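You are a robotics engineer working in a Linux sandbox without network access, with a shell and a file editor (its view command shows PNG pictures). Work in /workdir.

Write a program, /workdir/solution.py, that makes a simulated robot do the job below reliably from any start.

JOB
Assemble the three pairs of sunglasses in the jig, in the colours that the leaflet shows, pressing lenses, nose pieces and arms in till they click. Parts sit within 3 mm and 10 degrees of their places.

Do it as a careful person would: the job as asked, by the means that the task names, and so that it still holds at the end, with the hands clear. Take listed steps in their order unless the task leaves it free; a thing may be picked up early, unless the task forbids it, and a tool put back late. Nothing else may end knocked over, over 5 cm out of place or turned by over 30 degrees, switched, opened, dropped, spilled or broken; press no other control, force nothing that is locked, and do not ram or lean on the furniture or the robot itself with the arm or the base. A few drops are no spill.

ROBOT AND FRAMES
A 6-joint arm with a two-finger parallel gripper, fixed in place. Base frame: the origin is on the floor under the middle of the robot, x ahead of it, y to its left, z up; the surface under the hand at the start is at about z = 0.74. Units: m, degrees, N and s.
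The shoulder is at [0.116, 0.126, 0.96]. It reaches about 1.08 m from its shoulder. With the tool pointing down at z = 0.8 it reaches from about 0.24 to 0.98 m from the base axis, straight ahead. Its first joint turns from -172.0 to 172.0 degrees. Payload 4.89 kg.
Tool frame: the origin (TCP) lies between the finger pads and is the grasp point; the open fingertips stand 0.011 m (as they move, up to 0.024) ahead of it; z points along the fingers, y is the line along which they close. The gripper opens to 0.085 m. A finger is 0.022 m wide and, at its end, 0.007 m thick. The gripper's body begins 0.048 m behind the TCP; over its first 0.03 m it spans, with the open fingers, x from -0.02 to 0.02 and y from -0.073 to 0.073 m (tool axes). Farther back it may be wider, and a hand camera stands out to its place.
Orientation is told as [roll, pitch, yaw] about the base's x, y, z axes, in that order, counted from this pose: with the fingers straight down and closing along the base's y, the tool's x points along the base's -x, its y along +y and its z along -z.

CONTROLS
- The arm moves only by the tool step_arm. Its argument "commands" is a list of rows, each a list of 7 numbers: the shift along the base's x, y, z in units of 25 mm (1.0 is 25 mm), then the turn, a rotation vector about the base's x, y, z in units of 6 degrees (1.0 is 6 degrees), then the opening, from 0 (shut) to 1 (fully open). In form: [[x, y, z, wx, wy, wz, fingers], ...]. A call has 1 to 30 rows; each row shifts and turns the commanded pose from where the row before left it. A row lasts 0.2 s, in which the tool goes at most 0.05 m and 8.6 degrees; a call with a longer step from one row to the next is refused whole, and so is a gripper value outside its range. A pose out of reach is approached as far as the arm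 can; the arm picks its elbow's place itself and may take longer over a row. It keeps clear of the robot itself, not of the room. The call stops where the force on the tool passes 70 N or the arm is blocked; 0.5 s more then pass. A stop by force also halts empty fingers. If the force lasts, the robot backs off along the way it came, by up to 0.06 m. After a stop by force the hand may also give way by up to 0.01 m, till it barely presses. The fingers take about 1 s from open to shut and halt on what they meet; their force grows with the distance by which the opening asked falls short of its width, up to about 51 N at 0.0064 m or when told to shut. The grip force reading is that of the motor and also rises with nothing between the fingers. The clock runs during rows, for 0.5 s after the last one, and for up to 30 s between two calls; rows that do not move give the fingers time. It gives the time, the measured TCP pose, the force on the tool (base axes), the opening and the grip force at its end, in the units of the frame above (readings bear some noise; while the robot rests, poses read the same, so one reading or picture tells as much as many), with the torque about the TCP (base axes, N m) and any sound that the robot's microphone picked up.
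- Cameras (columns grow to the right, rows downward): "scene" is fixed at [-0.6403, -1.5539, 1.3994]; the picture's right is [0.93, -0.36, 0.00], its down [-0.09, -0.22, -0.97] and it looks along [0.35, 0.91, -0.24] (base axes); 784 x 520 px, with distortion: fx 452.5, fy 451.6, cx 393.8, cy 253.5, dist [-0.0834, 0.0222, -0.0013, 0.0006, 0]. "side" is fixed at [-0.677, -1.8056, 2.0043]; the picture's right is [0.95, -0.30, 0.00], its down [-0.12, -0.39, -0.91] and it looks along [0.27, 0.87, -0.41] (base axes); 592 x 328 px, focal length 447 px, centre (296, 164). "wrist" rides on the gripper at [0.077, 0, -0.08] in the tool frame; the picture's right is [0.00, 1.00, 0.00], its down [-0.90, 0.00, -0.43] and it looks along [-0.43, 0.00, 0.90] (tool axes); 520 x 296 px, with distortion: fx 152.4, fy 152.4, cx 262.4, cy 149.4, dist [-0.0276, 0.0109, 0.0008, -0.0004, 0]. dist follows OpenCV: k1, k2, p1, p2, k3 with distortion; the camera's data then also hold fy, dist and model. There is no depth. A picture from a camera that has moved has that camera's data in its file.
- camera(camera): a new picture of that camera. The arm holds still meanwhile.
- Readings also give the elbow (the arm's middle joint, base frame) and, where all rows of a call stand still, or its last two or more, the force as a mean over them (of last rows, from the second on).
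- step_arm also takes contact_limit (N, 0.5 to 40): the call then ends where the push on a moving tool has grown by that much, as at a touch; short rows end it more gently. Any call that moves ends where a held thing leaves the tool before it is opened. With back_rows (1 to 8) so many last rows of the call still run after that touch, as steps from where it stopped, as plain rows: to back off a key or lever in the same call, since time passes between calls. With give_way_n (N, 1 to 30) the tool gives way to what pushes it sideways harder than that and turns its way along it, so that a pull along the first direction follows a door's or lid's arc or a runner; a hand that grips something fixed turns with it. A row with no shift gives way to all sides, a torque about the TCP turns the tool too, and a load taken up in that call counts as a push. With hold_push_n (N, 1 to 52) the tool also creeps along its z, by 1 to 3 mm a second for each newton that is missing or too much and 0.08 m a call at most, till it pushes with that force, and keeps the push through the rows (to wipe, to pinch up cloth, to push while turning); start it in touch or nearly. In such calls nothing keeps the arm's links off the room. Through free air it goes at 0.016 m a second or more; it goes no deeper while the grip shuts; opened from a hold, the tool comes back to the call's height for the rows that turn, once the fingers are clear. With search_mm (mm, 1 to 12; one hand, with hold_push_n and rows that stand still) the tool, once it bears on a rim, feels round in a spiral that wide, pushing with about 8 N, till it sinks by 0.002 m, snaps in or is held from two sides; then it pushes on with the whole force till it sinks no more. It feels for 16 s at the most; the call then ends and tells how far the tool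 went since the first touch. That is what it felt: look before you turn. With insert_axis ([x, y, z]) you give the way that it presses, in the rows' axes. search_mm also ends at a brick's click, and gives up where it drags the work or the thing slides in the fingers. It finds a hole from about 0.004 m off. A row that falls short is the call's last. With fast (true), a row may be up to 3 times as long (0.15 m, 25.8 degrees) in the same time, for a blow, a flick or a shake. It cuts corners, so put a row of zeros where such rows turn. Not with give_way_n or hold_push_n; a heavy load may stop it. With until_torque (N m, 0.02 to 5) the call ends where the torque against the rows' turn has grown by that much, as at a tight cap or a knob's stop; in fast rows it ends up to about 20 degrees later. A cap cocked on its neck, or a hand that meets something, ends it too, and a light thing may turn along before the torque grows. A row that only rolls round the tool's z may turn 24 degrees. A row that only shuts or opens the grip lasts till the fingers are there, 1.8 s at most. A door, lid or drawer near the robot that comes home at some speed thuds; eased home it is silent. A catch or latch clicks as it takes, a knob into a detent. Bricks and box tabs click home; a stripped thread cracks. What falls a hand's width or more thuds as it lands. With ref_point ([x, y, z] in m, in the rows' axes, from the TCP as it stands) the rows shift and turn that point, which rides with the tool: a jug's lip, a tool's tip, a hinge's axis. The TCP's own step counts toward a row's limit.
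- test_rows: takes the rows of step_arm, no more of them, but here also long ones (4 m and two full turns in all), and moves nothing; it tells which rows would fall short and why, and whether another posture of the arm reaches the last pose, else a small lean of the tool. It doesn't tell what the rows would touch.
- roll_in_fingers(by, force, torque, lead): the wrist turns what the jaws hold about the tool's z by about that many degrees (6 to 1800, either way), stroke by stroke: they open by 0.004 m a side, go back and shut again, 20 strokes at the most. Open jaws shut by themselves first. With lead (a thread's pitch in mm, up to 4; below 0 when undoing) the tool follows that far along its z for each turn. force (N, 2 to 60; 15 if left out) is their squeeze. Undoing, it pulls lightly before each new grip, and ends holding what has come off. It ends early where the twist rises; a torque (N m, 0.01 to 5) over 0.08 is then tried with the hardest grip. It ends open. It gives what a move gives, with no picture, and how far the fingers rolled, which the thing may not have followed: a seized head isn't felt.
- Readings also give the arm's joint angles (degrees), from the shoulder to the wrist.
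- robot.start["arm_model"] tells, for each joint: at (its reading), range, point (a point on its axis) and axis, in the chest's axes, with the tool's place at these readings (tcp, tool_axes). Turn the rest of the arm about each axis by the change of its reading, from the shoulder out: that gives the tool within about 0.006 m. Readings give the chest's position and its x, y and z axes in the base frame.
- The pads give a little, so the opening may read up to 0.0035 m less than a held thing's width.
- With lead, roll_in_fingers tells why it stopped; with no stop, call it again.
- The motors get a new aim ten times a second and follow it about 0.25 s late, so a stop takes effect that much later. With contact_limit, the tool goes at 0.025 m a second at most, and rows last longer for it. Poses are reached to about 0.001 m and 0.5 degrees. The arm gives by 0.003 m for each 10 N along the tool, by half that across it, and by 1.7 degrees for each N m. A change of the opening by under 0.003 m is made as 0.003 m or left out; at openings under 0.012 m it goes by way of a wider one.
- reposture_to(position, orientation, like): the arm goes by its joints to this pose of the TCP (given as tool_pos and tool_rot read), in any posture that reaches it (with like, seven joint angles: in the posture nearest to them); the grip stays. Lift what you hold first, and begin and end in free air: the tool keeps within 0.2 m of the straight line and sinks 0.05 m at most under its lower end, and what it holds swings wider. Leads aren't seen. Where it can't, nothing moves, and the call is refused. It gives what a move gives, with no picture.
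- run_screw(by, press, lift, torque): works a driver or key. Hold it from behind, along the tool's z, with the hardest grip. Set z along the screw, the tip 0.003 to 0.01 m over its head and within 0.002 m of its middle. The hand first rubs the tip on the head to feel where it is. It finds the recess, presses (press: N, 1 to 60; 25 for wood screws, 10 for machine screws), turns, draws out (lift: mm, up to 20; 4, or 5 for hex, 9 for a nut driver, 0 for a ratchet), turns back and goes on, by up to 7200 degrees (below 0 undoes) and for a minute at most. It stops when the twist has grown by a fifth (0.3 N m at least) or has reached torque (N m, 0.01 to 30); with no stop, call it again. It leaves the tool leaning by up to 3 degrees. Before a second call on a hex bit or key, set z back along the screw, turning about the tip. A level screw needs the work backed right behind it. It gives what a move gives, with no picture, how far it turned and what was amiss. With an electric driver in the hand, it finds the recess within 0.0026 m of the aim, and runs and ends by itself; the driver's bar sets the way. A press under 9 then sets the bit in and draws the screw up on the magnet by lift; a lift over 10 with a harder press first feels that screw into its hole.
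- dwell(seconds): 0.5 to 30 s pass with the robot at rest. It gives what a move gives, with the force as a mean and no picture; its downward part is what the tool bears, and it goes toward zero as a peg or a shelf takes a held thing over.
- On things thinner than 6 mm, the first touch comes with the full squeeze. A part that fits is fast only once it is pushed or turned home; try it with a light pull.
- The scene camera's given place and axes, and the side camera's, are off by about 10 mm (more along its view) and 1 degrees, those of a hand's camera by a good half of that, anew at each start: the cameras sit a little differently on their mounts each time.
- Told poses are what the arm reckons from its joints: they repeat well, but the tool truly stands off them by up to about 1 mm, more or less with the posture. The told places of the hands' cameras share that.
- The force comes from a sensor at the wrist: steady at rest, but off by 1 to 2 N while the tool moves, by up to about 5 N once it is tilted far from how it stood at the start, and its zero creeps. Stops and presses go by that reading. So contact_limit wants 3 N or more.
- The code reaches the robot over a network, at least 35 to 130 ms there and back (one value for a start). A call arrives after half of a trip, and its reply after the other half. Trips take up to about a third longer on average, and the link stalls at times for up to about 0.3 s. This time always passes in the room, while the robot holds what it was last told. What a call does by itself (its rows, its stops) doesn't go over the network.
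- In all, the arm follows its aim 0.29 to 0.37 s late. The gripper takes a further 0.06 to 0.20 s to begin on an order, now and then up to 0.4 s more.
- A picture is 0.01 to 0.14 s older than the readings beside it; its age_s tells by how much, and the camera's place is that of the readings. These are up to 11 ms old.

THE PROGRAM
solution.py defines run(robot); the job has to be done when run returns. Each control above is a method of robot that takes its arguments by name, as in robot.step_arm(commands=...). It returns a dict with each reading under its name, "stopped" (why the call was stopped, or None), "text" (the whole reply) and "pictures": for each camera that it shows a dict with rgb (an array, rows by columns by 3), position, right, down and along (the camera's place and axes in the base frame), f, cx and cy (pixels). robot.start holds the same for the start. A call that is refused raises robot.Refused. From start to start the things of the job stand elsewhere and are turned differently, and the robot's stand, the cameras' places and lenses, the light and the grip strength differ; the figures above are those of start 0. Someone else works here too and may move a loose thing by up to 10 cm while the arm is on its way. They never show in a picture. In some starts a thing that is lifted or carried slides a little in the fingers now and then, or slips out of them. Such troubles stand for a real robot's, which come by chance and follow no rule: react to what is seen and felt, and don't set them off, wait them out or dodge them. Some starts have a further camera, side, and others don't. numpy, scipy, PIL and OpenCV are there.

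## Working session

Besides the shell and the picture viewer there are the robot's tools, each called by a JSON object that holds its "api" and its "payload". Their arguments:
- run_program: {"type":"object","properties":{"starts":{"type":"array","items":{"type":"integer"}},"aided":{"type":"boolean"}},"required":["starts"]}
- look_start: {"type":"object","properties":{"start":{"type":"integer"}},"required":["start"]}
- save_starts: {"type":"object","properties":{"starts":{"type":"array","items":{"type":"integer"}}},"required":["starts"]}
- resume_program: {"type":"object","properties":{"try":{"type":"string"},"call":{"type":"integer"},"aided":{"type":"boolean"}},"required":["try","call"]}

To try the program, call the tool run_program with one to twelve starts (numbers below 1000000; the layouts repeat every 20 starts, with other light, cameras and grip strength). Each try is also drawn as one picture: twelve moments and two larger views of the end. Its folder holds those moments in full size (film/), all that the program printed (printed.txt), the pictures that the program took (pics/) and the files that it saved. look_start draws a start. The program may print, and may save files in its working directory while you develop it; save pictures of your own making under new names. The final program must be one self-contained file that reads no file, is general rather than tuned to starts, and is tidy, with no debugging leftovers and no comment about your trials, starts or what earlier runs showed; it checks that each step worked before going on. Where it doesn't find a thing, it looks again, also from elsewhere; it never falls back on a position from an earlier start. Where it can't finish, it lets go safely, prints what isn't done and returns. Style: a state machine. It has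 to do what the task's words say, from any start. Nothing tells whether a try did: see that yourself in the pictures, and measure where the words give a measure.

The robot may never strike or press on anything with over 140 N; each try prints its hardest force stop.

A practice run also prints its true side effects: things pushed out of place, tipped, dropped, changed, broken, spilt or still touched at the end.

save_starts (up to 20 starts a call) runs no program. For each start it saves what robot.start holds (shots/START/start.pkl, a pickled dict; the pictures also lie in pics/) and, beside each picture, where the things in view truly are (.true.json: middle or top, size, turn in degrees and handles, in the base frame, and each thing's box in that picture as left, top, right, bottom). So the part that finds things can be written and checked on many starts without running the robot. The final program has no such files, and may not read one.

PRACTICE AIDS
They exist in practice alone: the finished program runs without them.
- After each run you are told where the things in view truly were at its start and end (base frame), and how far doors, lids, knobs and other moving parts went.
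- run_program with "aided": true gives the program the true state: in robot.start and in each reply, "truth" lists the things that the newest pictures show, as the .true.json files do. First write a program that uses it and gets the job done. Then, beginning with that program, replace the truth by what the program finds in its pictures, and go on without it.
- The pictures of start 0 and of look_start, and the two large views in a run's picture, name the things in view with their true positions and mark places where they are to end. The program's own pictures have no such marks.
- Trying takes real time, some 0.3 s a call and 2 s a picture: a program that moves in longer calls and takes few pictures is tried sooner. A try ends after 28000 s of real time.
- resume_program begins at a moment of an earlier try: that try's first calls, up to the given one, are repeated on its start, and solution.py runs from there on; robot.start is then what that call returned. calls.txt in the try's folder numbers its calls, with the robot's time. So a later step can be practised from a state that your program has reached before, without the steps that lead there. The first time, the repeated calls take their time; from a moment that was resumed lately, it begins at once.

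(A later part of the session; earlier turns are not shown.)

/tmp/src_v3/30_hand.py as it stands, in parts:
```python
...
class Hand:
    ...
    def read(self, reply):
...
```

```bash
cd /workdir && export OMP_NUM_THREADS=1 OPENBLAS_NUM_THREADS=1 PYTHONPATH=$PYTHONPATH:dev:. && dev/mk.sh && cp solution.py /tmp/solution_clean_v1.py && (python -m pyflakes solution.py 2>&1 | head) ; python - <<'P'
import ast,re,collections
s=open('solution.py').read()
t=ast.parse(s)
names=collections.Counter(re.findall(r'[A-Za-z_][A-Za-z_0-9]*',s))
defs=set()
for n in ast.walk(t):
    if isinstance(n,(ast.FunctionDef,ast.ClassDef)): defs.add(n.name)
    if isinstance(n,ast.Name) and isinstance(n.ctx,ast.Store): defs.add(n.id)
    if isinstance(n,ast.Attribute) and isinstance(n.ctx,ast.Store): defs.add(n.attr)
    if isinstance(n,ast.alias): defs.add(n.asname or n.name)
print([d for d in defs if names[d]<2])
print(re.findall(r'.*(?:open\(|imwrite|\.save|pickle|truth|start \d|trial).*',s))
P
cat src/30_hand.py src/50_bench.py
```

```text
2113 solution.py
python3.13: No module named pyflakes
['__str__', 'AFLOAT']
[]
# ---------------------------------------------------------------- the hand

FULL_OPENING = 85.0
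ROW_SHIFT, ROW_TURN, ROWS_PER_CALL = 25.0, 6.0, 30


@dataclass
class Posture:
    heading: float          # the angle of the arm's first joint
    roll: float             # the angle of its last joint
    across: np.ndarray      # the direction of the elbow's axis
    reach: np.ndarray       # from the shoulder to the end of the forearm
    stretch: float


class Hand:
    """Moves the gripper and keeps what it last felt and heard."""

    def __init__(self, robot):
        self.robot, self.clicked = robot, False
        self.mount, self.correction = None, np.eye(4)       # of the camera, once calibrated
        self.read(robot.start)
        self.aim, self.asked = self.pose, min(self.opening, FULL_OPENING)
        model = robot.start["arm_model"]
        joints, axes = 1000 * np.array(model["point"]), np.array(model["axis"])
        self.pivot = joints[0] + 1000 * np.array(robot.start["chest position"])
        self.sidestep = (joints[5] - joints[0]) @ axes[1]
        self.span = np.linalg.norm(np.cross(joints[[3, 4]] - joints[[1, 3]], axes[1]), axis=1).sum()
        self.knuckle = abs((joints[6] - joints[5]) @ axes[5])
        self.neck = (1000 * np.array(model["tcp"]) - joints[5]) @ axes[6]

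    def read(self, reply):
        roll, pitch, yaw = reply["tool_rot"]
        self.pose = (shift(*1000 * np.array(reply["tool_pos"]))
                     @ turn(z=yaw) @ turn(y=pitch) @ turn(x=roll) @ turn(y=180))
        self.force = np.array(reply["force"], float)
        self.opening, self.squeeze = 1000 * reply["opening"], reply["finger_force"]
        self.stopped = reply["stopped"]
        self.listen(reply)

    def listen(self, reply):
        """A part is home once it has clicked, unless it has popped off again."""
        for sound in re.findall("snap|click|pop", " ".join(re.findall("heard:.*", reply["text"]))):
            self.clicked = sound != "pop"

    def posture(self, pose):
        """How the arm stands when the tool is at a pose."""
        x, y, _ = wrist = apply(pose, [0, 0, -self.neck]) - self.pivot
        heading = np.arctan2(y, x) - np.arcsin(min(1, self.sidestep / np.hypot(x, y)))
        across = np.array([-np.sin(heading), np.cos(heading), 0])
        outward = unit(np.cross(pose[:3, 2], across))
        roll = np.arctan2(outward @ pose[:3, 1], -outward @ pose[:3, 0])
        reach = wrist - self.knuckle * outward - self.sidestep * across
        return Posture(np.degrees(heading), np.degrees(roll), across, reach, np.linalg.norm(reach))

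    def forearm(self, pose):
        """Points along the middle of the forearm, and of the joint at its end."""
        arm = self.posture(pose)
        bend = np.sqrt(max(0, self.span ** 2 - arm.stretch ** 2))
        elbow = (arm.reach + bend * np.cross(unit(arm.reach), arm.across)) / 2
        joint = arm.reach + np.outer(np.linspace(-15, self.sidestep + 15, 5), arm.across)
        return self.pivot + np.vstack([np.linspace(elbow, arm.reach, 10), joint])

    def wrist_roll(self, pose):
        return self.posture(pose).roll

    def strain(self, pose):
        """How awkward a pose is for the wrist."""
        return (self.wrist_roll(pose) / 120) ** 2 + tilt_of(pose) / 15

    def reaches(self, pose):
        """Whether the arm can take a pose, with a little to spare."""
        arm = self.posture(pose)
        return (abs(arm.roll) < 171 and 0.25 * self.span < arm.stretch < self.span - 8
                and pose[2, 2] < -0.4)

    def drawn_in(self, pose):
        """The pose, brought as much nearer as the arm's length calls for."""
        for _ in range(40):
            if self.posture(pose).stretch > self.span - 6:
                pose = shift(*5 * unit(self.pivot[:2] - pose[:2, 3])) @ pose
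        return pose

    def path(self, start, goal, stride):
        """Poses along a straight line, turning the way round that the wrist can follow."""
        ends = []
        for pose in (start, goal):
            lean = unit(np.cross([0, 0, -1], pose[:3, 2])) * tilt_of(pose)
            arm = self.posture(pose)
            about = arm.heading - arm.roll
            yaw = about + wrapped(yaw_of(turn(*-lean) @ pose) - about)
            ends.append(np.r_[place_of(pose), lean, yaw])
        way, swing = map(np.linalg.norm, np.split(ends[1] - ends[0], [3]))
        return [shift(*step[:3]) @ turn(*step[3:6]) @ downward(0, 0, 0, step[6])
                for step in np.linspace(*ends, int(max(way / stride, swing / 6.5)) + 2)]

    def rows_along(self, poses):
        return [np.r_[(after - before)[:3, 3] / ROW_SHIFT, turn_between(before, after) / ROW_TURN,
                      self.asked / FULL_OPENING].tolist()
                for before, after in zip(poses, poses[1:])]

    def move(self, goal, stride=40.0, **options):
        """Goes straight to a pose, and tells whether nothing stopped it."""
        rows, start = self.rows_along(self.path(self.aim, goal, stride)), self.aim
        for first in range(0, len(rows), ROWS_PER_CALL):
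            self.read(self.robot.step_arm(commands=rows[first:first + ROWS_PER_CALL], **options))
            if self.stopped:
                way = unit((goal - start)[:3, 3])
                on_line = shift(*way * ((self.pose - start)[:3, 3] @ way)) @ start
                self.aim = on_line if "row's line" in self.stopped else self.pose
                return False
        self.aim = goal
        return True

    def glide(self, goal, stride=40.0):
        """A move through free air, after which the aim is known to lie close to the reading."""
        if not self.move(goal, stride):
            raise Setback(f"a move was stopped: {self.stopped}")
        place = place_of(self.pose) + (self.aim - self.pose)[:3, 3].clip(-0.8, 0.8)
        lag = turn_between(self.pose, self.aim).clip(-0.4, 0.4)
        self.aim = placed(turn(*lag) @ self.pose, place)

    def lift(self, height):
        self.glide(shift(z=height) @ self.aim, 15.0)

    def back_off(self, height):
        """Rises off something that the hand has pressed on or run into."""
        goal = shift(z=height) @ self.aim
        if not self.move(goal, 8.0):
            self.move(goal, 8.0)

    def feel(self, way, limit=3.5):
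        """Moves gently by a vector, and tells whether it touched something."""
        return not self.move(shift(*way) @ self.aim, max(1.0, np.linalg.norm(way) / 25),
                             contact_limit=limit)

    def feel_round(self):
        """Feels for the hole on whose edge the held part stands, and lets the part sink in."""
        self.read(self.robot.step_arm(commands=self.rows_along(6 * [self.aim]), hold_push_n=9,
                                      search_mm=4, insert_axis=[0, 0, -1]))
        self.aim = self.pose

    def wipe(self, way):
        """Moves by a level vector while bearing lightly on what is under the fingertips."""
        self.move(shift(*way) @ self.aim, 2.5, hold_push_n=5)
        self.aim = self.pose

    def push(self, force, depth, twists=()):
        """Pushes down, up to a force or depth, and twists, until it clicks; then eases off."""
        start, rest, zero = self.pose, self.aim, self.force
        for _ in range(40):
            load, sunk = self.force - zero, start[2, 3] - self.pose[2, 3]
            if self.clicked or load[2] > force or sunk > depth:
                break
            relief = (0.6 * (start - self.pose)[:2, 3] + 0.15 * load[:2]).clip(-1, 1)
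            if not self.move(shift(*relief, -min(2.0, force / 6)) @ self.aim):
                break
        for twisted in [self.aim @ turn(z=angle) for angle in twists]:
            if not self.clicked and not self.stopped:
                self.move(twisted)
        self.move(at_height(rest, self.pose[2, 3]))

    def holds(self, width):
        return self.squeeze > 8 and -3.0 < self.opening - width < max(2.5, width / 10)

    def grip(self, opening):
        self.asked = float(np.clip(opening, 0, FULL_OPENING))
        self.move(self.aim)

    def view(self):
        reply = self.robot.camera(camera="wrist")
        self.listen(reply)
        return View(reply["pictures"]["wrist"], self.pose, self.opening, self.correction)
# ---------------------------------------------------------------- the bench

SEARCH_LOOKS = (240, -60, 0), (210, 0, 15)
# How a look may be changed where there is no room for it, the slightest change first.
OTHER_LOOKS = sorted(
    itertools.product(range(0, 200, 20), (0, -40, 40, -90, 90), (0, -15, -30, -50)),
    key=lambda change: change[0] + abs(change[1]) - 1.5 * change[2])
WRIST_BOXES = [(-46, 46, -46, 46, -290, -75), (20, 108, -38, 38, -135, -58)]    # wrist, camera
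FOREARM_RADIUS = 62.0       # with room to spare


@dataclass(eq=False)
class Part:
    kind: Kind
    shade: np.ndarray       # the darkest that it has looked, since glints only brighten it
    pose: np.ndarray
    quality: float
    fitted: bool = False

    def colour(self):
        return colour_name(self.shade, self.kind.palette)

    def middle(self):
        return apply(self.pose, self.kind.solid.middle)

    def is_racked(self):
        return self.kind is ARMS and is_standing(self.pose)

    def repeats(self, other):
        """Whether this is another sighting of a part, rather than one that lies on top of it."""
        relative, solid = inverse(other.pose) @ self.pose, self.kind.solid
        body, edge = apply(relative, solid.body), apply(relative, solid.points)
        inside = (solid.height_at(body[:, :2]) > 0) & (abs(body[:, 2]) < 6)
        if inside.mean() < 0.2 and np.linalg.norm(other.middle() - self.middle()) > 22:
            return False
        return (self.quality < self.kind.least_quality + 0.04
                or (self.colour() == other.colour() and not other.fitted)
                or cdist(edge[:, :2], solid.points[:, :2]).min(1).mean() < 3)


class Bench:
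    """What is known to be on the table, and how the hand gets about and looks at it."""

    def __init__(self, hand):
        self.hand, self.parts, self.table, self.left_edge = hand, [], TABLE_ABOUT, np.inf
        self.jig = self.board = self.rack = self.leaflet = self.grey = None
        self.lenience = 0.0     # how much less clearly than usual a part may show

    def posts(self):
        return [self.board @ post for post in POSTS]

    def slots(self):
        return [self.rack @ slot for slot in SLOTS]

    def blocks(self):
        return [(PLATE, self.jig), (BOARD, self.board), (RACK, self.rack)]

    def fixtures(self):
        return self.blocks() + [(LOCATORS, self.jig)] + [(POST, post) for post in self.posts()]

    def ground(self, kind, points):
        """The level of what such a part could lie on at these points; brinks don't count."""
        level = np.full(len(points), self.table)
        for solid, pose in self.fixtures() + [
                (part.kind.solid, part.pose) for part in self.parts
                if is_level(part.pose) and (part.fitted or part.kind is not kind)]:
            xy = apply(inverse(pose), points)[:, :2]
            height = solid.height_at(xy + 1.5 * np.sign(xy))
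            level = np.maximum(level, (height > 0) * (pose[2, 3] + solid.floor + height))
        return level

    def settled(self, kind, pose):
        """How a part comes to rest, straight over or under a pose."""
        solid = kind.solid
        skin = np.vstack([solid.points, solid.body * [1, 1, 0] + [0, 0, solid.floor - kind.bulge]])
        skin, middle = apply(pose, skin[::1 + len(skin) // 400]), apply(pose, solid.body.mean(0))
        rise, *slope = linprog([1, 0, 0], -np.c_[np.ones(len(skin)), (skin - middle)[:, :2]],
                               skin[:, 2] - self.ground(kind, skin),
                               bounds=[(None, None)] + 2 * [(-0.6, 0.6)]).x
        tilt = turn(*np.degrees(np.arctan([slope[1], -slope[0]])))
        return shift(z=rise) @ shift(*middle) @ tilt @ shift(*-middle) @ pose

    def is_on_jig(self, part):
        body = apply(inverse(self.jig) @ part.pose, part.kind.solid.body)
        return PLATE.height_at(body[:, :2]).any()

    def vacant(self, part, pose):
        """Whether a part could lie at a pose without coming near another."""
        body = apply(pose, part.kind.solid.body)[:, :2]
        return all(cdist(body, apply(other.pose, other.kind.solid.body)[:, :2]).min() > 6
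                   for other in self.parts if other is not part)

    def ways_out(self, part):
        """Shifts that could free a part, those first that lead to open ground without climbing."""
        body = apply(part.pose, part.kind.solid.body)
        compass = np.array([apply(turn(z=heading), [1, 0, 0]) for heading in range(0, 360, 30)])
        rings = np.vstack([radius * compass for radius in (10, 20, 30)])
        around = (body[::1 + len(body) // 40, None] + rings).reshape(-1, 3)

        def effort(way):
            climb = max((self.ground(part.kind, body + share * way) - body[:, 2]).max()
                        for share in (0.25, 0.5, 0.75, 1))
            level = self.ground(part.kind, around + way)
            return max(climb, 0) + 10 * np.mean(level > np.median(level)) + np.linalg.norm(way) / 50

        ways = [length * way for way in compass for length in (20, 40)
                if self.vacant(part, shift(*length * way) @ part.pose)]
        return sorted(ways, key=effort)

    def obstacles(self, but):
        """All that is in the way; the hand goes among the racked arms only to take one."""
        return (self.fixtures() + [(STAND, self.leaflet)]
                + [(part.kind.solid, part.pose) for part in self.parts if part is not but]
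                + [(FULL_RACK, self.rack)] * (but is None))

    def clear(self, tool, opening, margin, but=None, load=()):
        """Whether the hand at this pose, with the boxes of its load, touches nothing."""
        boxes = np.sort(np.reshape(hand_boxes(opening) + WRIST_BOXES + list(load), (-1, 3, 2)))
        boxes = boxes + [-margin, margin]
        corners = apply(tool, box_corners(boxes).reshape(-1, 3))
        if corners[:, 2].min() < self.table or corners[:, 1].max() > self.left_edge:
            return False
        for solid, pose in self.obstacles(but):
            if apart(pose, tool) < solid.radius + 220:
                edges = apply(inverse(tool) @ pose, solid.points)[:, None]
                if (solid.contains(apply(inverse(pose), corners)).any()
                        or ((edges > boxes[..., 0]) & (edges < boxes[..., 1])).all(2).any()):
                    return False
        return self.clear_for_forearm(tool, but)

    def clear_for_forearm(self, tool, but):
        forearm = self.hand.forearm(tool)
        edges = np.vstack([apply(pose, solid.points[::5]) for solid, pose in self.obstacles(but)])
        return min(cdist(forearm, edges).min(), forearm[:, 2].min() - self.table) > FOREARM_RADIUS

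    def can_take(self, part, grip):
        """Whether there is room for the fingers to get round a part, and to lift it."""
        take = part.pose @ grip.tool
        lowest = take @ shift(z=-1.0 * grip.grounded)
        return (self.clear(lowest, grip.opening, 0.6, part)
                and self.clear(lowest, grip.width, 0.3, part)
                and self.clear(take @ shift(z=-25), grip.opening, 5.0, part)
                and self.hand.reaches(take) and self.hand.reaches(shift(z=part.kind.lift) @ take))

    def travel(self, goal, part=None, held=None):
        """Goes up, across and down to a pose, as low as is clear for the hand and its part."""
        hand, load = self.hand, []
        if part:
            points = apply(held, part.kind.solid.points)
            load = [np.c_[points.min(0), points.max(0)].ravel()]
        lowest = max(hand.aim[2, 3], goal[2, 3])
        for height in np.arange(lowest, lowest + 400, 12):
            ends = [hand.drawn_in(at_height(end, height)) for end in (hand.aim, goal)]
            way = hand.path(*ends, 15.0)
            if all(self.clear(pose, opening, 6.0, part, load)
                   for pose in way for opening in {round(hand.opening), round(hand.asked)}):
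                break
        else:
            raise NoRoom("there is no clear way")
        for pose in (way[0], way[-1]):
            if height > min(hand.aim[2, 3], goal[2, 3]) and abs(pose - hand.aim).max() > 0.02:
                hand.glide(pose)
        hand.glide(goal)

    def view_of(self, spot, distance, yaw, pitch):
        """Takes a picture of a spot, from as near to the wished-for pose as there is room."""
        self.hand.asked = FULL_OPENING
        for further, swing, nod in OTHER_LOOKS:
            tool = (downward(*spot, yaw + swing, pitch + nod)
                    @ shift(*-apply(self.hand.mount, [0, 0, distance + further])))
            if self.clear(tool, FULL_OPENING, 14.0) and self.hand.reaches(tool):
                self.travel(tool)
                return self.hand.view()
        raise NoRoom("there is no room to look")

    def hides(self, view, part):
        """Whether the leaflet, or the racked arms, stand between the camera and a part."""
        sight = np.linspace(part.middle(), place_of(view.pose), 60)
        screens = [(STAND, self.leaflet)] + [(FULL_RACK, self.rack)] * (part.kind is not ARMS)
        return any(solid.contains(apply(inverse(pose), sight)).any() for solid, pose in screens)

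    def parts_in(self, views, kind, spot, span, least, earlier=()):
        """The parts of a kind that show at least so clearly around a spot."""
        for view in views if kind is ARMS else ():      # any long edge looks much like one
            view.cover(apply(self.leaflet, LEAFLET.points))
            for solid, pose in self.blocks():
                view.discount(apply(pose, solid.points))
        sightings = kind.sightings(self, views, spot, span, [part.pose for part in earlier])
        parts, fitted = [], [part for part in self.parts if part.fitted and part.kind is kind]
        for seen in sorted(sightings, key=lambda seen: -seen.quality):
            if seen.quality < least:
                break
            racked = kind is ARMS and is_standing(seen.pose)
            body = apply(seen.pose, (RACKED_ARM if racked else kind.solid).body)
            shades = [colour_at(body, [view], kind.unlit_share) / self.grey for view in views]
            part = Part(kind, min(shades, key=sum), seen.pose, seen.quality)
            if (kind.is_plausible(part.colour(), shades)
                    and not all(self.hides(view, part) for view in views)
                    and not any(map(part.repeats, parts + fitted))):
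                parts.append(part)
        return parts

    def look_for(self, kind, spot, span, looks, doubt=0.0, earlier=()):
        """Looks around a spot, and notes and returns the parts that were not known."""
        views = [self.view_of(spot, *look) for look in looks]
        least = kind.least_quality - self.lenience - doubt
        parts = self.parts_in(views, kind, spot, span, least, earlier)
        for part, known in itertools.product(parts, self.loose(kind)):
            if (np.linalg.norm(part.middle() - known.middle()) < 7
                    and min(part.quality, known.quality) > kind.least_quality):
                shades = [part.shade] + [known.shade] * (not part.is_racked())
                part.shade = known.shade = min(shades, key=sum)
        self.forget(earlier)
        new = [part for part in parts if not any(map(part.repeats, self.loose(kind)))]
        self.parts += new
        return new

    def look_again(self, part, attempt):
        """Replaces what is known of a loose part by what close looks show."""
        looks = part.kind.swung(part.kind.close_looks(part.pose), attempt)
        try:
            return self.look_for(part.kind, part.middle(), 24, looks, earlier=[part])
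        except NoRoom:
            self.forget([part])
            return []

    def rounds(self, kind, near):
        """The spots and looks of a search of the whole table, beginning where the part may be."""
        store = kind.store(self)
        spots = [apply(self.jig, [x, y, 0])
                 for x in (-150, 20, 190, 310) for y in range(-500, 700, 180)]
        spots = [spot for spot in spots if spot[1] < self.left_edge
                 and not STAND.contains(apply(inverse(self.leaflet), spot + [-60, 0, 5]))]
        quick = ([(near, SEARCH_LOOKS)] * (near is not None)
                 + [(store, np.add(kind.store_looks, (0, swing, 0))) for swing in kind.swings]
                 + [(spot, kind.close_looks(np.eye(4))) for spot in kind.hideouts(self)]
                 + [(spot, SEARCH_LOOKS[1:]) for spot in spots])
        thorough = [(spot, SEARCH_LOOKS) for spot in spots]
        start = store if near is None else near
        return [stop for stops in (quick, thorough)
                for stop in sorted(stops, key=lambda stop: np.linalg.norm(stop[0] - start))]

    def seek(self, kind, enough, attempt=0, near=None):
        """Searches until enough(parts of this kind), checking doubtful finds from close by."""
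        for spot, looks in self.rounds(kind, near):
            with contextlib.suppress(NoRoom):
                for part in self.look_for(kind, spot, 130, kind.swung(looks, attempt), kind.doubt):
                    doubtful = len(looks) == 1 or part.quality < kind.least_quality + 0.1
                    if doubtful or near is not None:
                        self.look_again(part, attempt)
            if enough(self.loose(kind)):
                return True
        return False

    def loose(self, kind):
        return [part for part in self.parts if part.kind is kind and not part.fitted]

    def forget(self, parts):
        self.parts = [part for part in self.parts if part not in parts]
```

```bash
cd /workdir && grep -n "AFLOAT" -B6 -A6 src/*.py | head -50; grep -ln AFLOAT dev/*.py; cat src/20_vision.py | sed -n 1,400p
```

```text
src/20_vision.py-163-class Sighting:
src/20_vision.py-164-    pose: np.ndarray
src/20_vision.py-165-    quality: float          # the share of the outline that the pictures confirm
src/20_vision.py-166-
src/20_vision.py-167-
src/20_vision.py-168-LEVEL = (20, 20, 0, 0, 0, 20)
src/20_vision.py:169:AFLOAT = (20, 20, 20, 0, 0, 20)
src/20_vision.py-170-LOOSE = (20, 20, 20, 30, 30, 20)
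src/20_vision.py-171-STEADY = (1, 1, 0, 0, 0, 1)
src/20_vision.py-172-WIDE, CLOSE, FINE = (6, 4, 3, 2, 1.5), (3, 2, 1.5, 1.5), (2, 1.5)       # reaches, in pixels
src/20_vision.py-173-
src/20_vision.py-174-
src/20_vision.py-175-def fit(solid, guess, views, spread=LEVEL, reaches=(4, 3, 2, 1.5), axes=None):
dev/clean_v1.py
# ---------------------------------------------------------------- pictures

def fingertip_reach(opening):
    """How far the fingertips stand ahead of the TCP."""
    return np.interp(opening, [0, 12, 20, 35, 38, 50, 60, 85],
                     [23.9, 24.2, 24.0, 23.0, 22.6, 20.8, 18.7, 10.8])


def hand_boxes(opening):
    """The gripper as boxes (x0, x1, y0, y1, z0, z1) in the tool frame."""
    inner, tip = opening / 2, fingertip_reach(opening)
    half = [(-11, 11, inner, inner + 7.3, tip - 38, tip),
            (-8, 8, inner + 7, inner + 13, tip - 38, tip - 5.5),
            (-14, 14, inner + 2, inner + 24, tip - 62, tip - 32),
            (-18, 18, inner + 2, inner + 34, -48, tip - 44),
            (-20, 20, 0, 73, -75, -46)]
    return [(x0, x1, side * y0, side * y1, z0, z1)
            for x0, x1, y0, y1, z0, z1 in half for side in SIDES]


def box_corners(boxes):
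    ends = np.array(list(itertools.product((0, 1), repeat=3)))
    return np.reshape(boxes, (-1, 3, 2))[:, range(3), ends]


class View:
    """A picture of the wrist camera and the pose from which it was taken."""

    def __init__(self, picture, tool, opening, correction):
        self.rgb = np.asarray(picture["rgb"], np.float32)
        self.focal = np.array([picture["f"], picture.get("fy", picture["f"])])
        self.centre = np.array([picture["cx"], picture["cy"]])
        self.distortion = np.array(picture.get("dist", np.zeros(5)), float)
        self.told = shift(*np.array(picture["position"]) * 1000)
        axes = np.array([picture["right"], picture["down"], picture["along"]]).T
        self.told[:3, :3] = Rotation.from_matrix(axes).as_matrix()
        self.tool, self.opening = tool, opening
        self.correct(correction)

    def correct(self, correction):
        """Sets the camera's true pose, and marks the pixels that the gripper leaves free."""
        self.pose = self.told @ correction
        self.free = np.zeros(self.rgb.shape[:2], np.float32)
        self.free[3:-2, 2:-2] = 1
        for corners in box_corners(hand_boxes(self.opening)):
            self.cover(apply(self.tool, corners))
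        return self

    def cover(self, corners):
        """Leaves out the pixels behind a convex body."""
        hull = cv2.convexHull(np.round(self.project(corners)).astype(np.int32))
        cv2.fillConvexPoly(self.free, hull, 0)
        cv2.polylines(self.free, [hull], True, 0, 3)

    def discount(self, points):
        """Gives less weight to the pixels along edges that are known to be of something else."""
        known = np.zeros_like(self.free)
        for pixel in np.round(self.project(points)).astype(int).tolist():
            cv2.circle(known, pixel, 2, 0.5, -1)
        self.free = np.minimum(self.free, 1 - known)

    def project(self, points, camera=None):
        camera = self.pose if camera is None else camera
        local = (points - camera[:3, 3]) @ camera[:3, :3]
        depth = np.maximum(local[..., 2], 5.0)
        x, y = local[..., 0] / depth, local[..., 1] / depth
        k1, k2, p1, p2, k3 = self.distortion
        r2 = np.minimum(x * x + y * y, 5.0)
        gain = 1 + r2 * (k1 + r2 * (k2 + r2 * k3))
        bent = np.stack([x * gain + 2 * p1 * x * y + p2 * (r2 + 2 * x * x),
                         y * gain + 2 * p2 * x * y + p1 * (r2 + 2 * y * y)], -1)
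        return self.centre + self.focal * bent

    def tinted(self, tint, others):
        """The same view, showing only how much of a tint each pixel has that the others lack."""
        _, sizes, axes = np.linalg.svd(unit(np.array(others)), full_matrices=False)
        own = tint - axes[sizes > 0.1].T @ axes[sizes > 0.1] @ tint
        view, share = copy.copy(self), np.maximum(100 * self.rgb @ own / (own @ own), 0)
        view.rgb = np.dstack(3 * [share.astype(np.float32)])
        view.free = self.free * ~ndimage.binary_dilation(self.rgb.max(2) > 240, iterations=3)
        return view

    def eye(self, pose):
        """The camera's place in the axes of a pose."""
        return apply(inverse(pose), place_of(self.pose))

    def fingertips(self):
        return self.tool @ shift(z=fingertip_reach(self.opening) - 3)

    def colours(self, pixels, interpolation=cv2.INTER_LINEAR):
        grid = pixels.astype(np.float32).reshape(-1, pixels.shape[-2], 2)
        colours = cv2.remap(self.rgb, grid, None, interpolation, borderMode=cv2.BORDER_REPLICATE)
        return colours.reshape(*pixels.shape[:-1], 3)

    def weights(self, pixels):
        rows, columns = self.free.shape
        cells = np.round(pixels).astype(int)
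        return self.free[cells[..., 1].clip(0, rows - 1), cells[..., 0].clip(0, columns - 1)]

    def shows(self, pixels):
        return self.weights(pixels) > 0


# ---------------------------------------------------------------- fitting solids to edges

class Trace:
    """The picture's edges that lie next to the outline of a solid at a supposed pose."""

    STEP = 0.25

    def __init__(self, view, edges, pose, reach):
        points, directions = edges
        pixels = view.project(apply(pose, points))
        ahead = view.project(apply(pose, points + 0.1 * directions))
        shown = view.shows(pixels)
        self.view, self.points = view, points[shown]
        self.normals = unit(ahead - pixels)[shown][:, ::-1] * [1, -1]
        self.pixels, self.strength = pixels[shown], view.weights(pixels[shown])
        if shown.any():
            self.snap_to_edges(reach)

    def snap_to_edges(self, reach):
        offsets = np.arange(-reach - 1.5, reach + 1.51, self.STEP)
        across = self.pixels[:, None] + self.normals[:, None] * offsets[:, None]
        along = self.normals[:, None, ::-1] * [0.6, -0.6]
        profile = sum(self.view.colours(across + k * along, cv2.INTER_CUBIC)
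                      for k in (-1, 0, 1)) / 3
        slope = ndimage.gaussian_filter1d(profile, 0.5 / self.STEP, axis=1, order=1) / self.STEP
        slope = np.linalg.norm(slope, axis=2)
        peaks = (slope > np.roll(slope, 1, 1)) & (slope >= np.roll(slope, -1, 1))
        appeal = np.sqrt(slope) * peaks * (abs(offsets) <= reach) / (1 + (offsets / reach) ** 2)
        each, best = np.arange(len(slope)), appeal.argmax(1).clip(1, len(offsets) - 2)
        before, top, after = (slope[each, best + k] for k in (-1, 0, 1))
        fraction = (0.5 * (after - before) / np.maximum(2 * top - before - after, 1e-6)).clip(-1, 1)
        self.pixels = self.pixels + self.normals * (offsets[best] + fraction * self.STEP)[:, None]
        self.strength *= (appeal.max(1) > 0) * top ** 2 / (top ** 2 + 6.0 ** 2)

    def misses(self, pose, camera=None):
        """By how many pixels each point of the outline misses its edge."""
        pixels = self.view.project(apply(pose, self.points), camera)
        return ((pixels - self.pixels) * self.normals).sum(1)

    def support(self, pose):
        return self.strength / (1 + (self.misses(pose) / 0.7) ** 4)


def robust_solve(misses, strength, start, spread, scale):
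    """Gauss-Newton with outliers weighted down; spread tells how far each number may be from 0."""
    values, free = start.copy(), np.flatnonzero(spread)
    prior = np.diag(1 / np.asarray(spread, float)[free] ** 2)
    first = misses(values)
    jacobian = np.array([misses(values + 0.02 * np.eye(len(values))[k]) - first
                         for k in free]).T / 0.02
    for _ in range(6):
        error = first + jacobian @ (values - start)[free]
        weighted = jacobian.T * strength / (1 + (error / scale) ** 2) ** 2
        values[free] -= np.linalg.solve(weighted @ jacobian + prior,
                                        weighted @ error + prior @ values[free])
    return values


@dataclass
class Sighting:
    pose: np.ndarray
    quality: float          # the share of the outline that the pictures confirm


LEVEL = (20, 20, 0, 0, 0, 20)
AFLOAT = (20, 20, 20, 0, 0, 20)
LOOSE = (20, 20, 20, 30, 30, 20)
STEADY = (1, 1, 0, 0, 0, 1)
WIDE, CLOSE, FINE = (6, 4, 3, 2, 1.5), (3, 2, 1.5, 1.5), (2, 1.5)       # reaches, in pixels


def fit(solid, guess, views, spread=LEVEL, reaches=(4, 3, 2, 1.5), axes=None):
    """Moves a solid from a guessed pose until its outline lies on the edges in the views.

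    spread tells how far it may shift and turn in the given axes, by default those of the base.
    """
    axes = shift(*guess[:3, 3]) if axes is None else axes
    offset, change, pose, traced = inverse(axes) @ guess, np.zeros(6), guess, None
    for reach in reaches:
        if traced is None or abs(change - traced).max() > 2:
            edges = [solid.edges_from(view.eye(pose)) for view in views]
            traced = change
        traces = [Trace(view, shown, pose, reach) for view, shown in zip(views, edges)]

        def misses(values):
            return np.concatenate([trace.misses(moved(axes, values) @ offset) for trace in traces])

        strength = np.concatenate([trace.strength for trace in traces])
        change = robust_solve(misses, strength, change, spread, 0.6 * reach)
        pose = moved(axes, change) @ offset
    support = np.concatenate([trace.support(pose) for trace in traces])
    expected = sum(len(points) for points, _ in edges)
    return Sighting(pose, support.sum() / max(len(support), 0.35 * expected, 1))


def edge_map(view, grid):
    """The edges on a grid of points, as complex numbers whose angle is twice their direction."""
    pixels = view.project(grid)
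    plan = cv2.GaussianBlur(view.colours(pixels), (0, 0), 0.7)
    down, right = np.gradient(plan, axis=(0, 1))
    edges = ((right + 1j * down) ** 2).sum(2)
    edges *= view.weights(pixels) / (abs(edges) + 7.0 ** 2)
    return cv2.GaussianBlur(np.dstack([edges.real, edges.imag]).astype(np.float32), (0, 0), 0.7)


def match(edges, cells, directions, margin):
    """How well an outline agrees with an edge map, wherever it is put within the map's margin."""
    cells = np.round(cells).astype(int) + margin
    doubled = -(directions[:, :2] @ [1, 1j]) ** 2 / len(cells)
    pattern = np.zeros((2 * margin + 1, 2 * margin + 1, 2), np.float32)
    np.add.at(pattern, (cells[:, 1], cells[:, 0]), np.c_[doubled.real, doubled.imag])
    return cv2.matchTemplate(edges, pattern, cv2.TM_CCORR)


def search(solid, view, around, span, cell, yaws, roll=0):
    """Likely poses of a solid in the x-y plane of a pose, up to span (x, y) away from it."""
    points, directions = solid.plan(roll)
    margin = int(np.linalg.norm(points[:, :2], axis=1).max() / cell) + 2
    xs, ys = (cell * np.arange(-(half // cell) - margin, half // cell + margin + 1)
              for half in span)
    grid = np.stack(np.broadcast_arrays(xs, ys[:, None], solid.face), -1)
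    edges = edge_map(view, apply(around, grid))
    best_score, best_yaw = -1.0, 0.0
    for yaw in yaws:
        turned = turn(z=yaw)
        score = match(edges, apply(turned, points) / cell, apply(turned, directions), margin)
        best_yaw = np.where(score > best_score, yaw, best_yaw)
        best_score = np.maximum(score, best_score)
    peaks = (best_score == ndimage.maximum_filter(best_score, 9)) & (best_score > 0.15)
    centred = shift(*-apply(turn(y=roll), solid.middle)[:2]) @ turn(y=roll)
    return [Sighting(around @ shift(xs[column + margin], ys[row + margin])
                     @ turn(z=best_yaw[row, column]) @ centred, best_score[row, column])
            for row, column in np.argwhere(peaks)]


def search_space(solid, views, spot, span, turns):
    """For each turn of a small solid, its likeliest place around a spot by all the views."""
    margin, rises = int(solid.radius) + 1, np.arange(-10, 11, 2)
    steps = np.arange(-span - margin, span + margin + 1)
    maps = [edge_map(view, spot + np.stack(np.broadcast_arrays(steps, steps[:, None], 0), -1))
            for view in views]
    for turned in turns:
        pose, score = turned @ shift(*-solid.middle), 0
        for view, edges in zip(views, maps):
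            points, directions = solid.edges_from(view.eye(shift(*spot) @ pose))
            x, y, z = place_of(view.pose) - spot
            cast = np.array([[1, 0], [0, 1], [-x / z, -y / z]])
            level = match(edges, (apply(pose, points) @ cast).clip(-margin, margin),
                          unit(apply(turned, directions) @ cast), margin)
            score += np.array([np.roll(level, (round(rise * y / z), round(rise * x / z)), (0, 1))
                               for rise in rises]) / len(views)
        layer, row, column = np.unravel_index(score.argmax(), score.shape)
        yield Sighting(shift(*spot + [column - span, row - span, rises[layer]]) @ pose, score.max())


def leading(sightings, count):
    """The poses of the best sightings."""
    return [seen.pose for seen in sorted(sightings, key=lambda seen: -seen.quality)[:count]]


def best_fit(solid, guesses, views, spread=LEVEL, reaches=(4, 3, 2, 1.5)):
    fits = [fit(solid, guess, views, spread, reaches) for guess in guesses]
    return max(fits, key=lambda sighting: sighting.quality, default=Sighting(np.eye(4), 0.0))


# ---------------------------------------------------------------- colours

# Red, green and blue as shares of those of the jig's grey plate.
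PLASTICS = {"white": (1.05, 1.05, 0.95), "red": (0.7, 0.25, 0.23), "black": (0.24, 0.25, 0.22)}
TINTS = {"blue": (0.26, 0.53, 1.1), "brown": (0.6, 0.36, 0.17), "green": (0.27, 0.5, 0.28)}


def colour_at(points, views, percentile=35):
    """The colour that the views show at these points, leaving out glints."""
    samples = [np.full(3, 255.0)]
    for view in views:
        pixels = view.project(points)
        samples.append(view.colours(pixels)[view.shows(pixels)])
    return np.percentile(np.vstack(samples), percentile, axis=0)


def colour_gap(colour, other):
    """How unlike two colours are; hue counts for more than brightness."""
    ratio = np.log((np.asarray(colour) + 0.03) / (np.asarray(other) + 0.03))
    return np.linalg.norm(ratio - 0.6 * ratio.mean())


def colour_name(colour, palette):
    return min(palette, key=lambda name: colour_gap(colour, palette[name]), default="")


def has_hue(colour, model):
    """Whether a colour is the model's, only lighter or darker and a little more or less vivid."""
    hue, wanted = (logs - logs.mean() for logs in np.log(np.add([colour, model], 0.03)))
    vividness = np.clip(hue @ wanted / (wanted @ wanted + 1e-9), 0.7, 1.6)
    return np.linalg.norm(hue - vividness * wanted) < 0.19


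def shading(solid, pose, view, grey):
    """How well a picture follows the shades of a grey solid, and how far it is from grey there."""
    facing = solid.exposure(solid.bearing(view.eye(pose)))
    pixels = view.project(apply(pose, solid.skin[facing > 0]))
    probes = pixels[::3]
    blur = np.exp(-cdist(probes, pixels, "sqeuclidean") / 1.3) * facing[facing > 0]
    cover = blur.sum(1)
    inner = (cover > 0.75 * np.percentile(cover, 80)) & view.shows(probes)
    if inner.sum() < 10:
        return 0.0, 0.0
    expected = (blur @ solid.shades(pose[2, :3])[facing > 0] / cover)[inner]
    colours = view.colours(probes[inner]) / grey
    agreement = unit(expected - expected.mean()) @ unit(colours.mean(1) - colours.mean())
    return agreement, np.log(colours + 0.1).std(1).mean()
```

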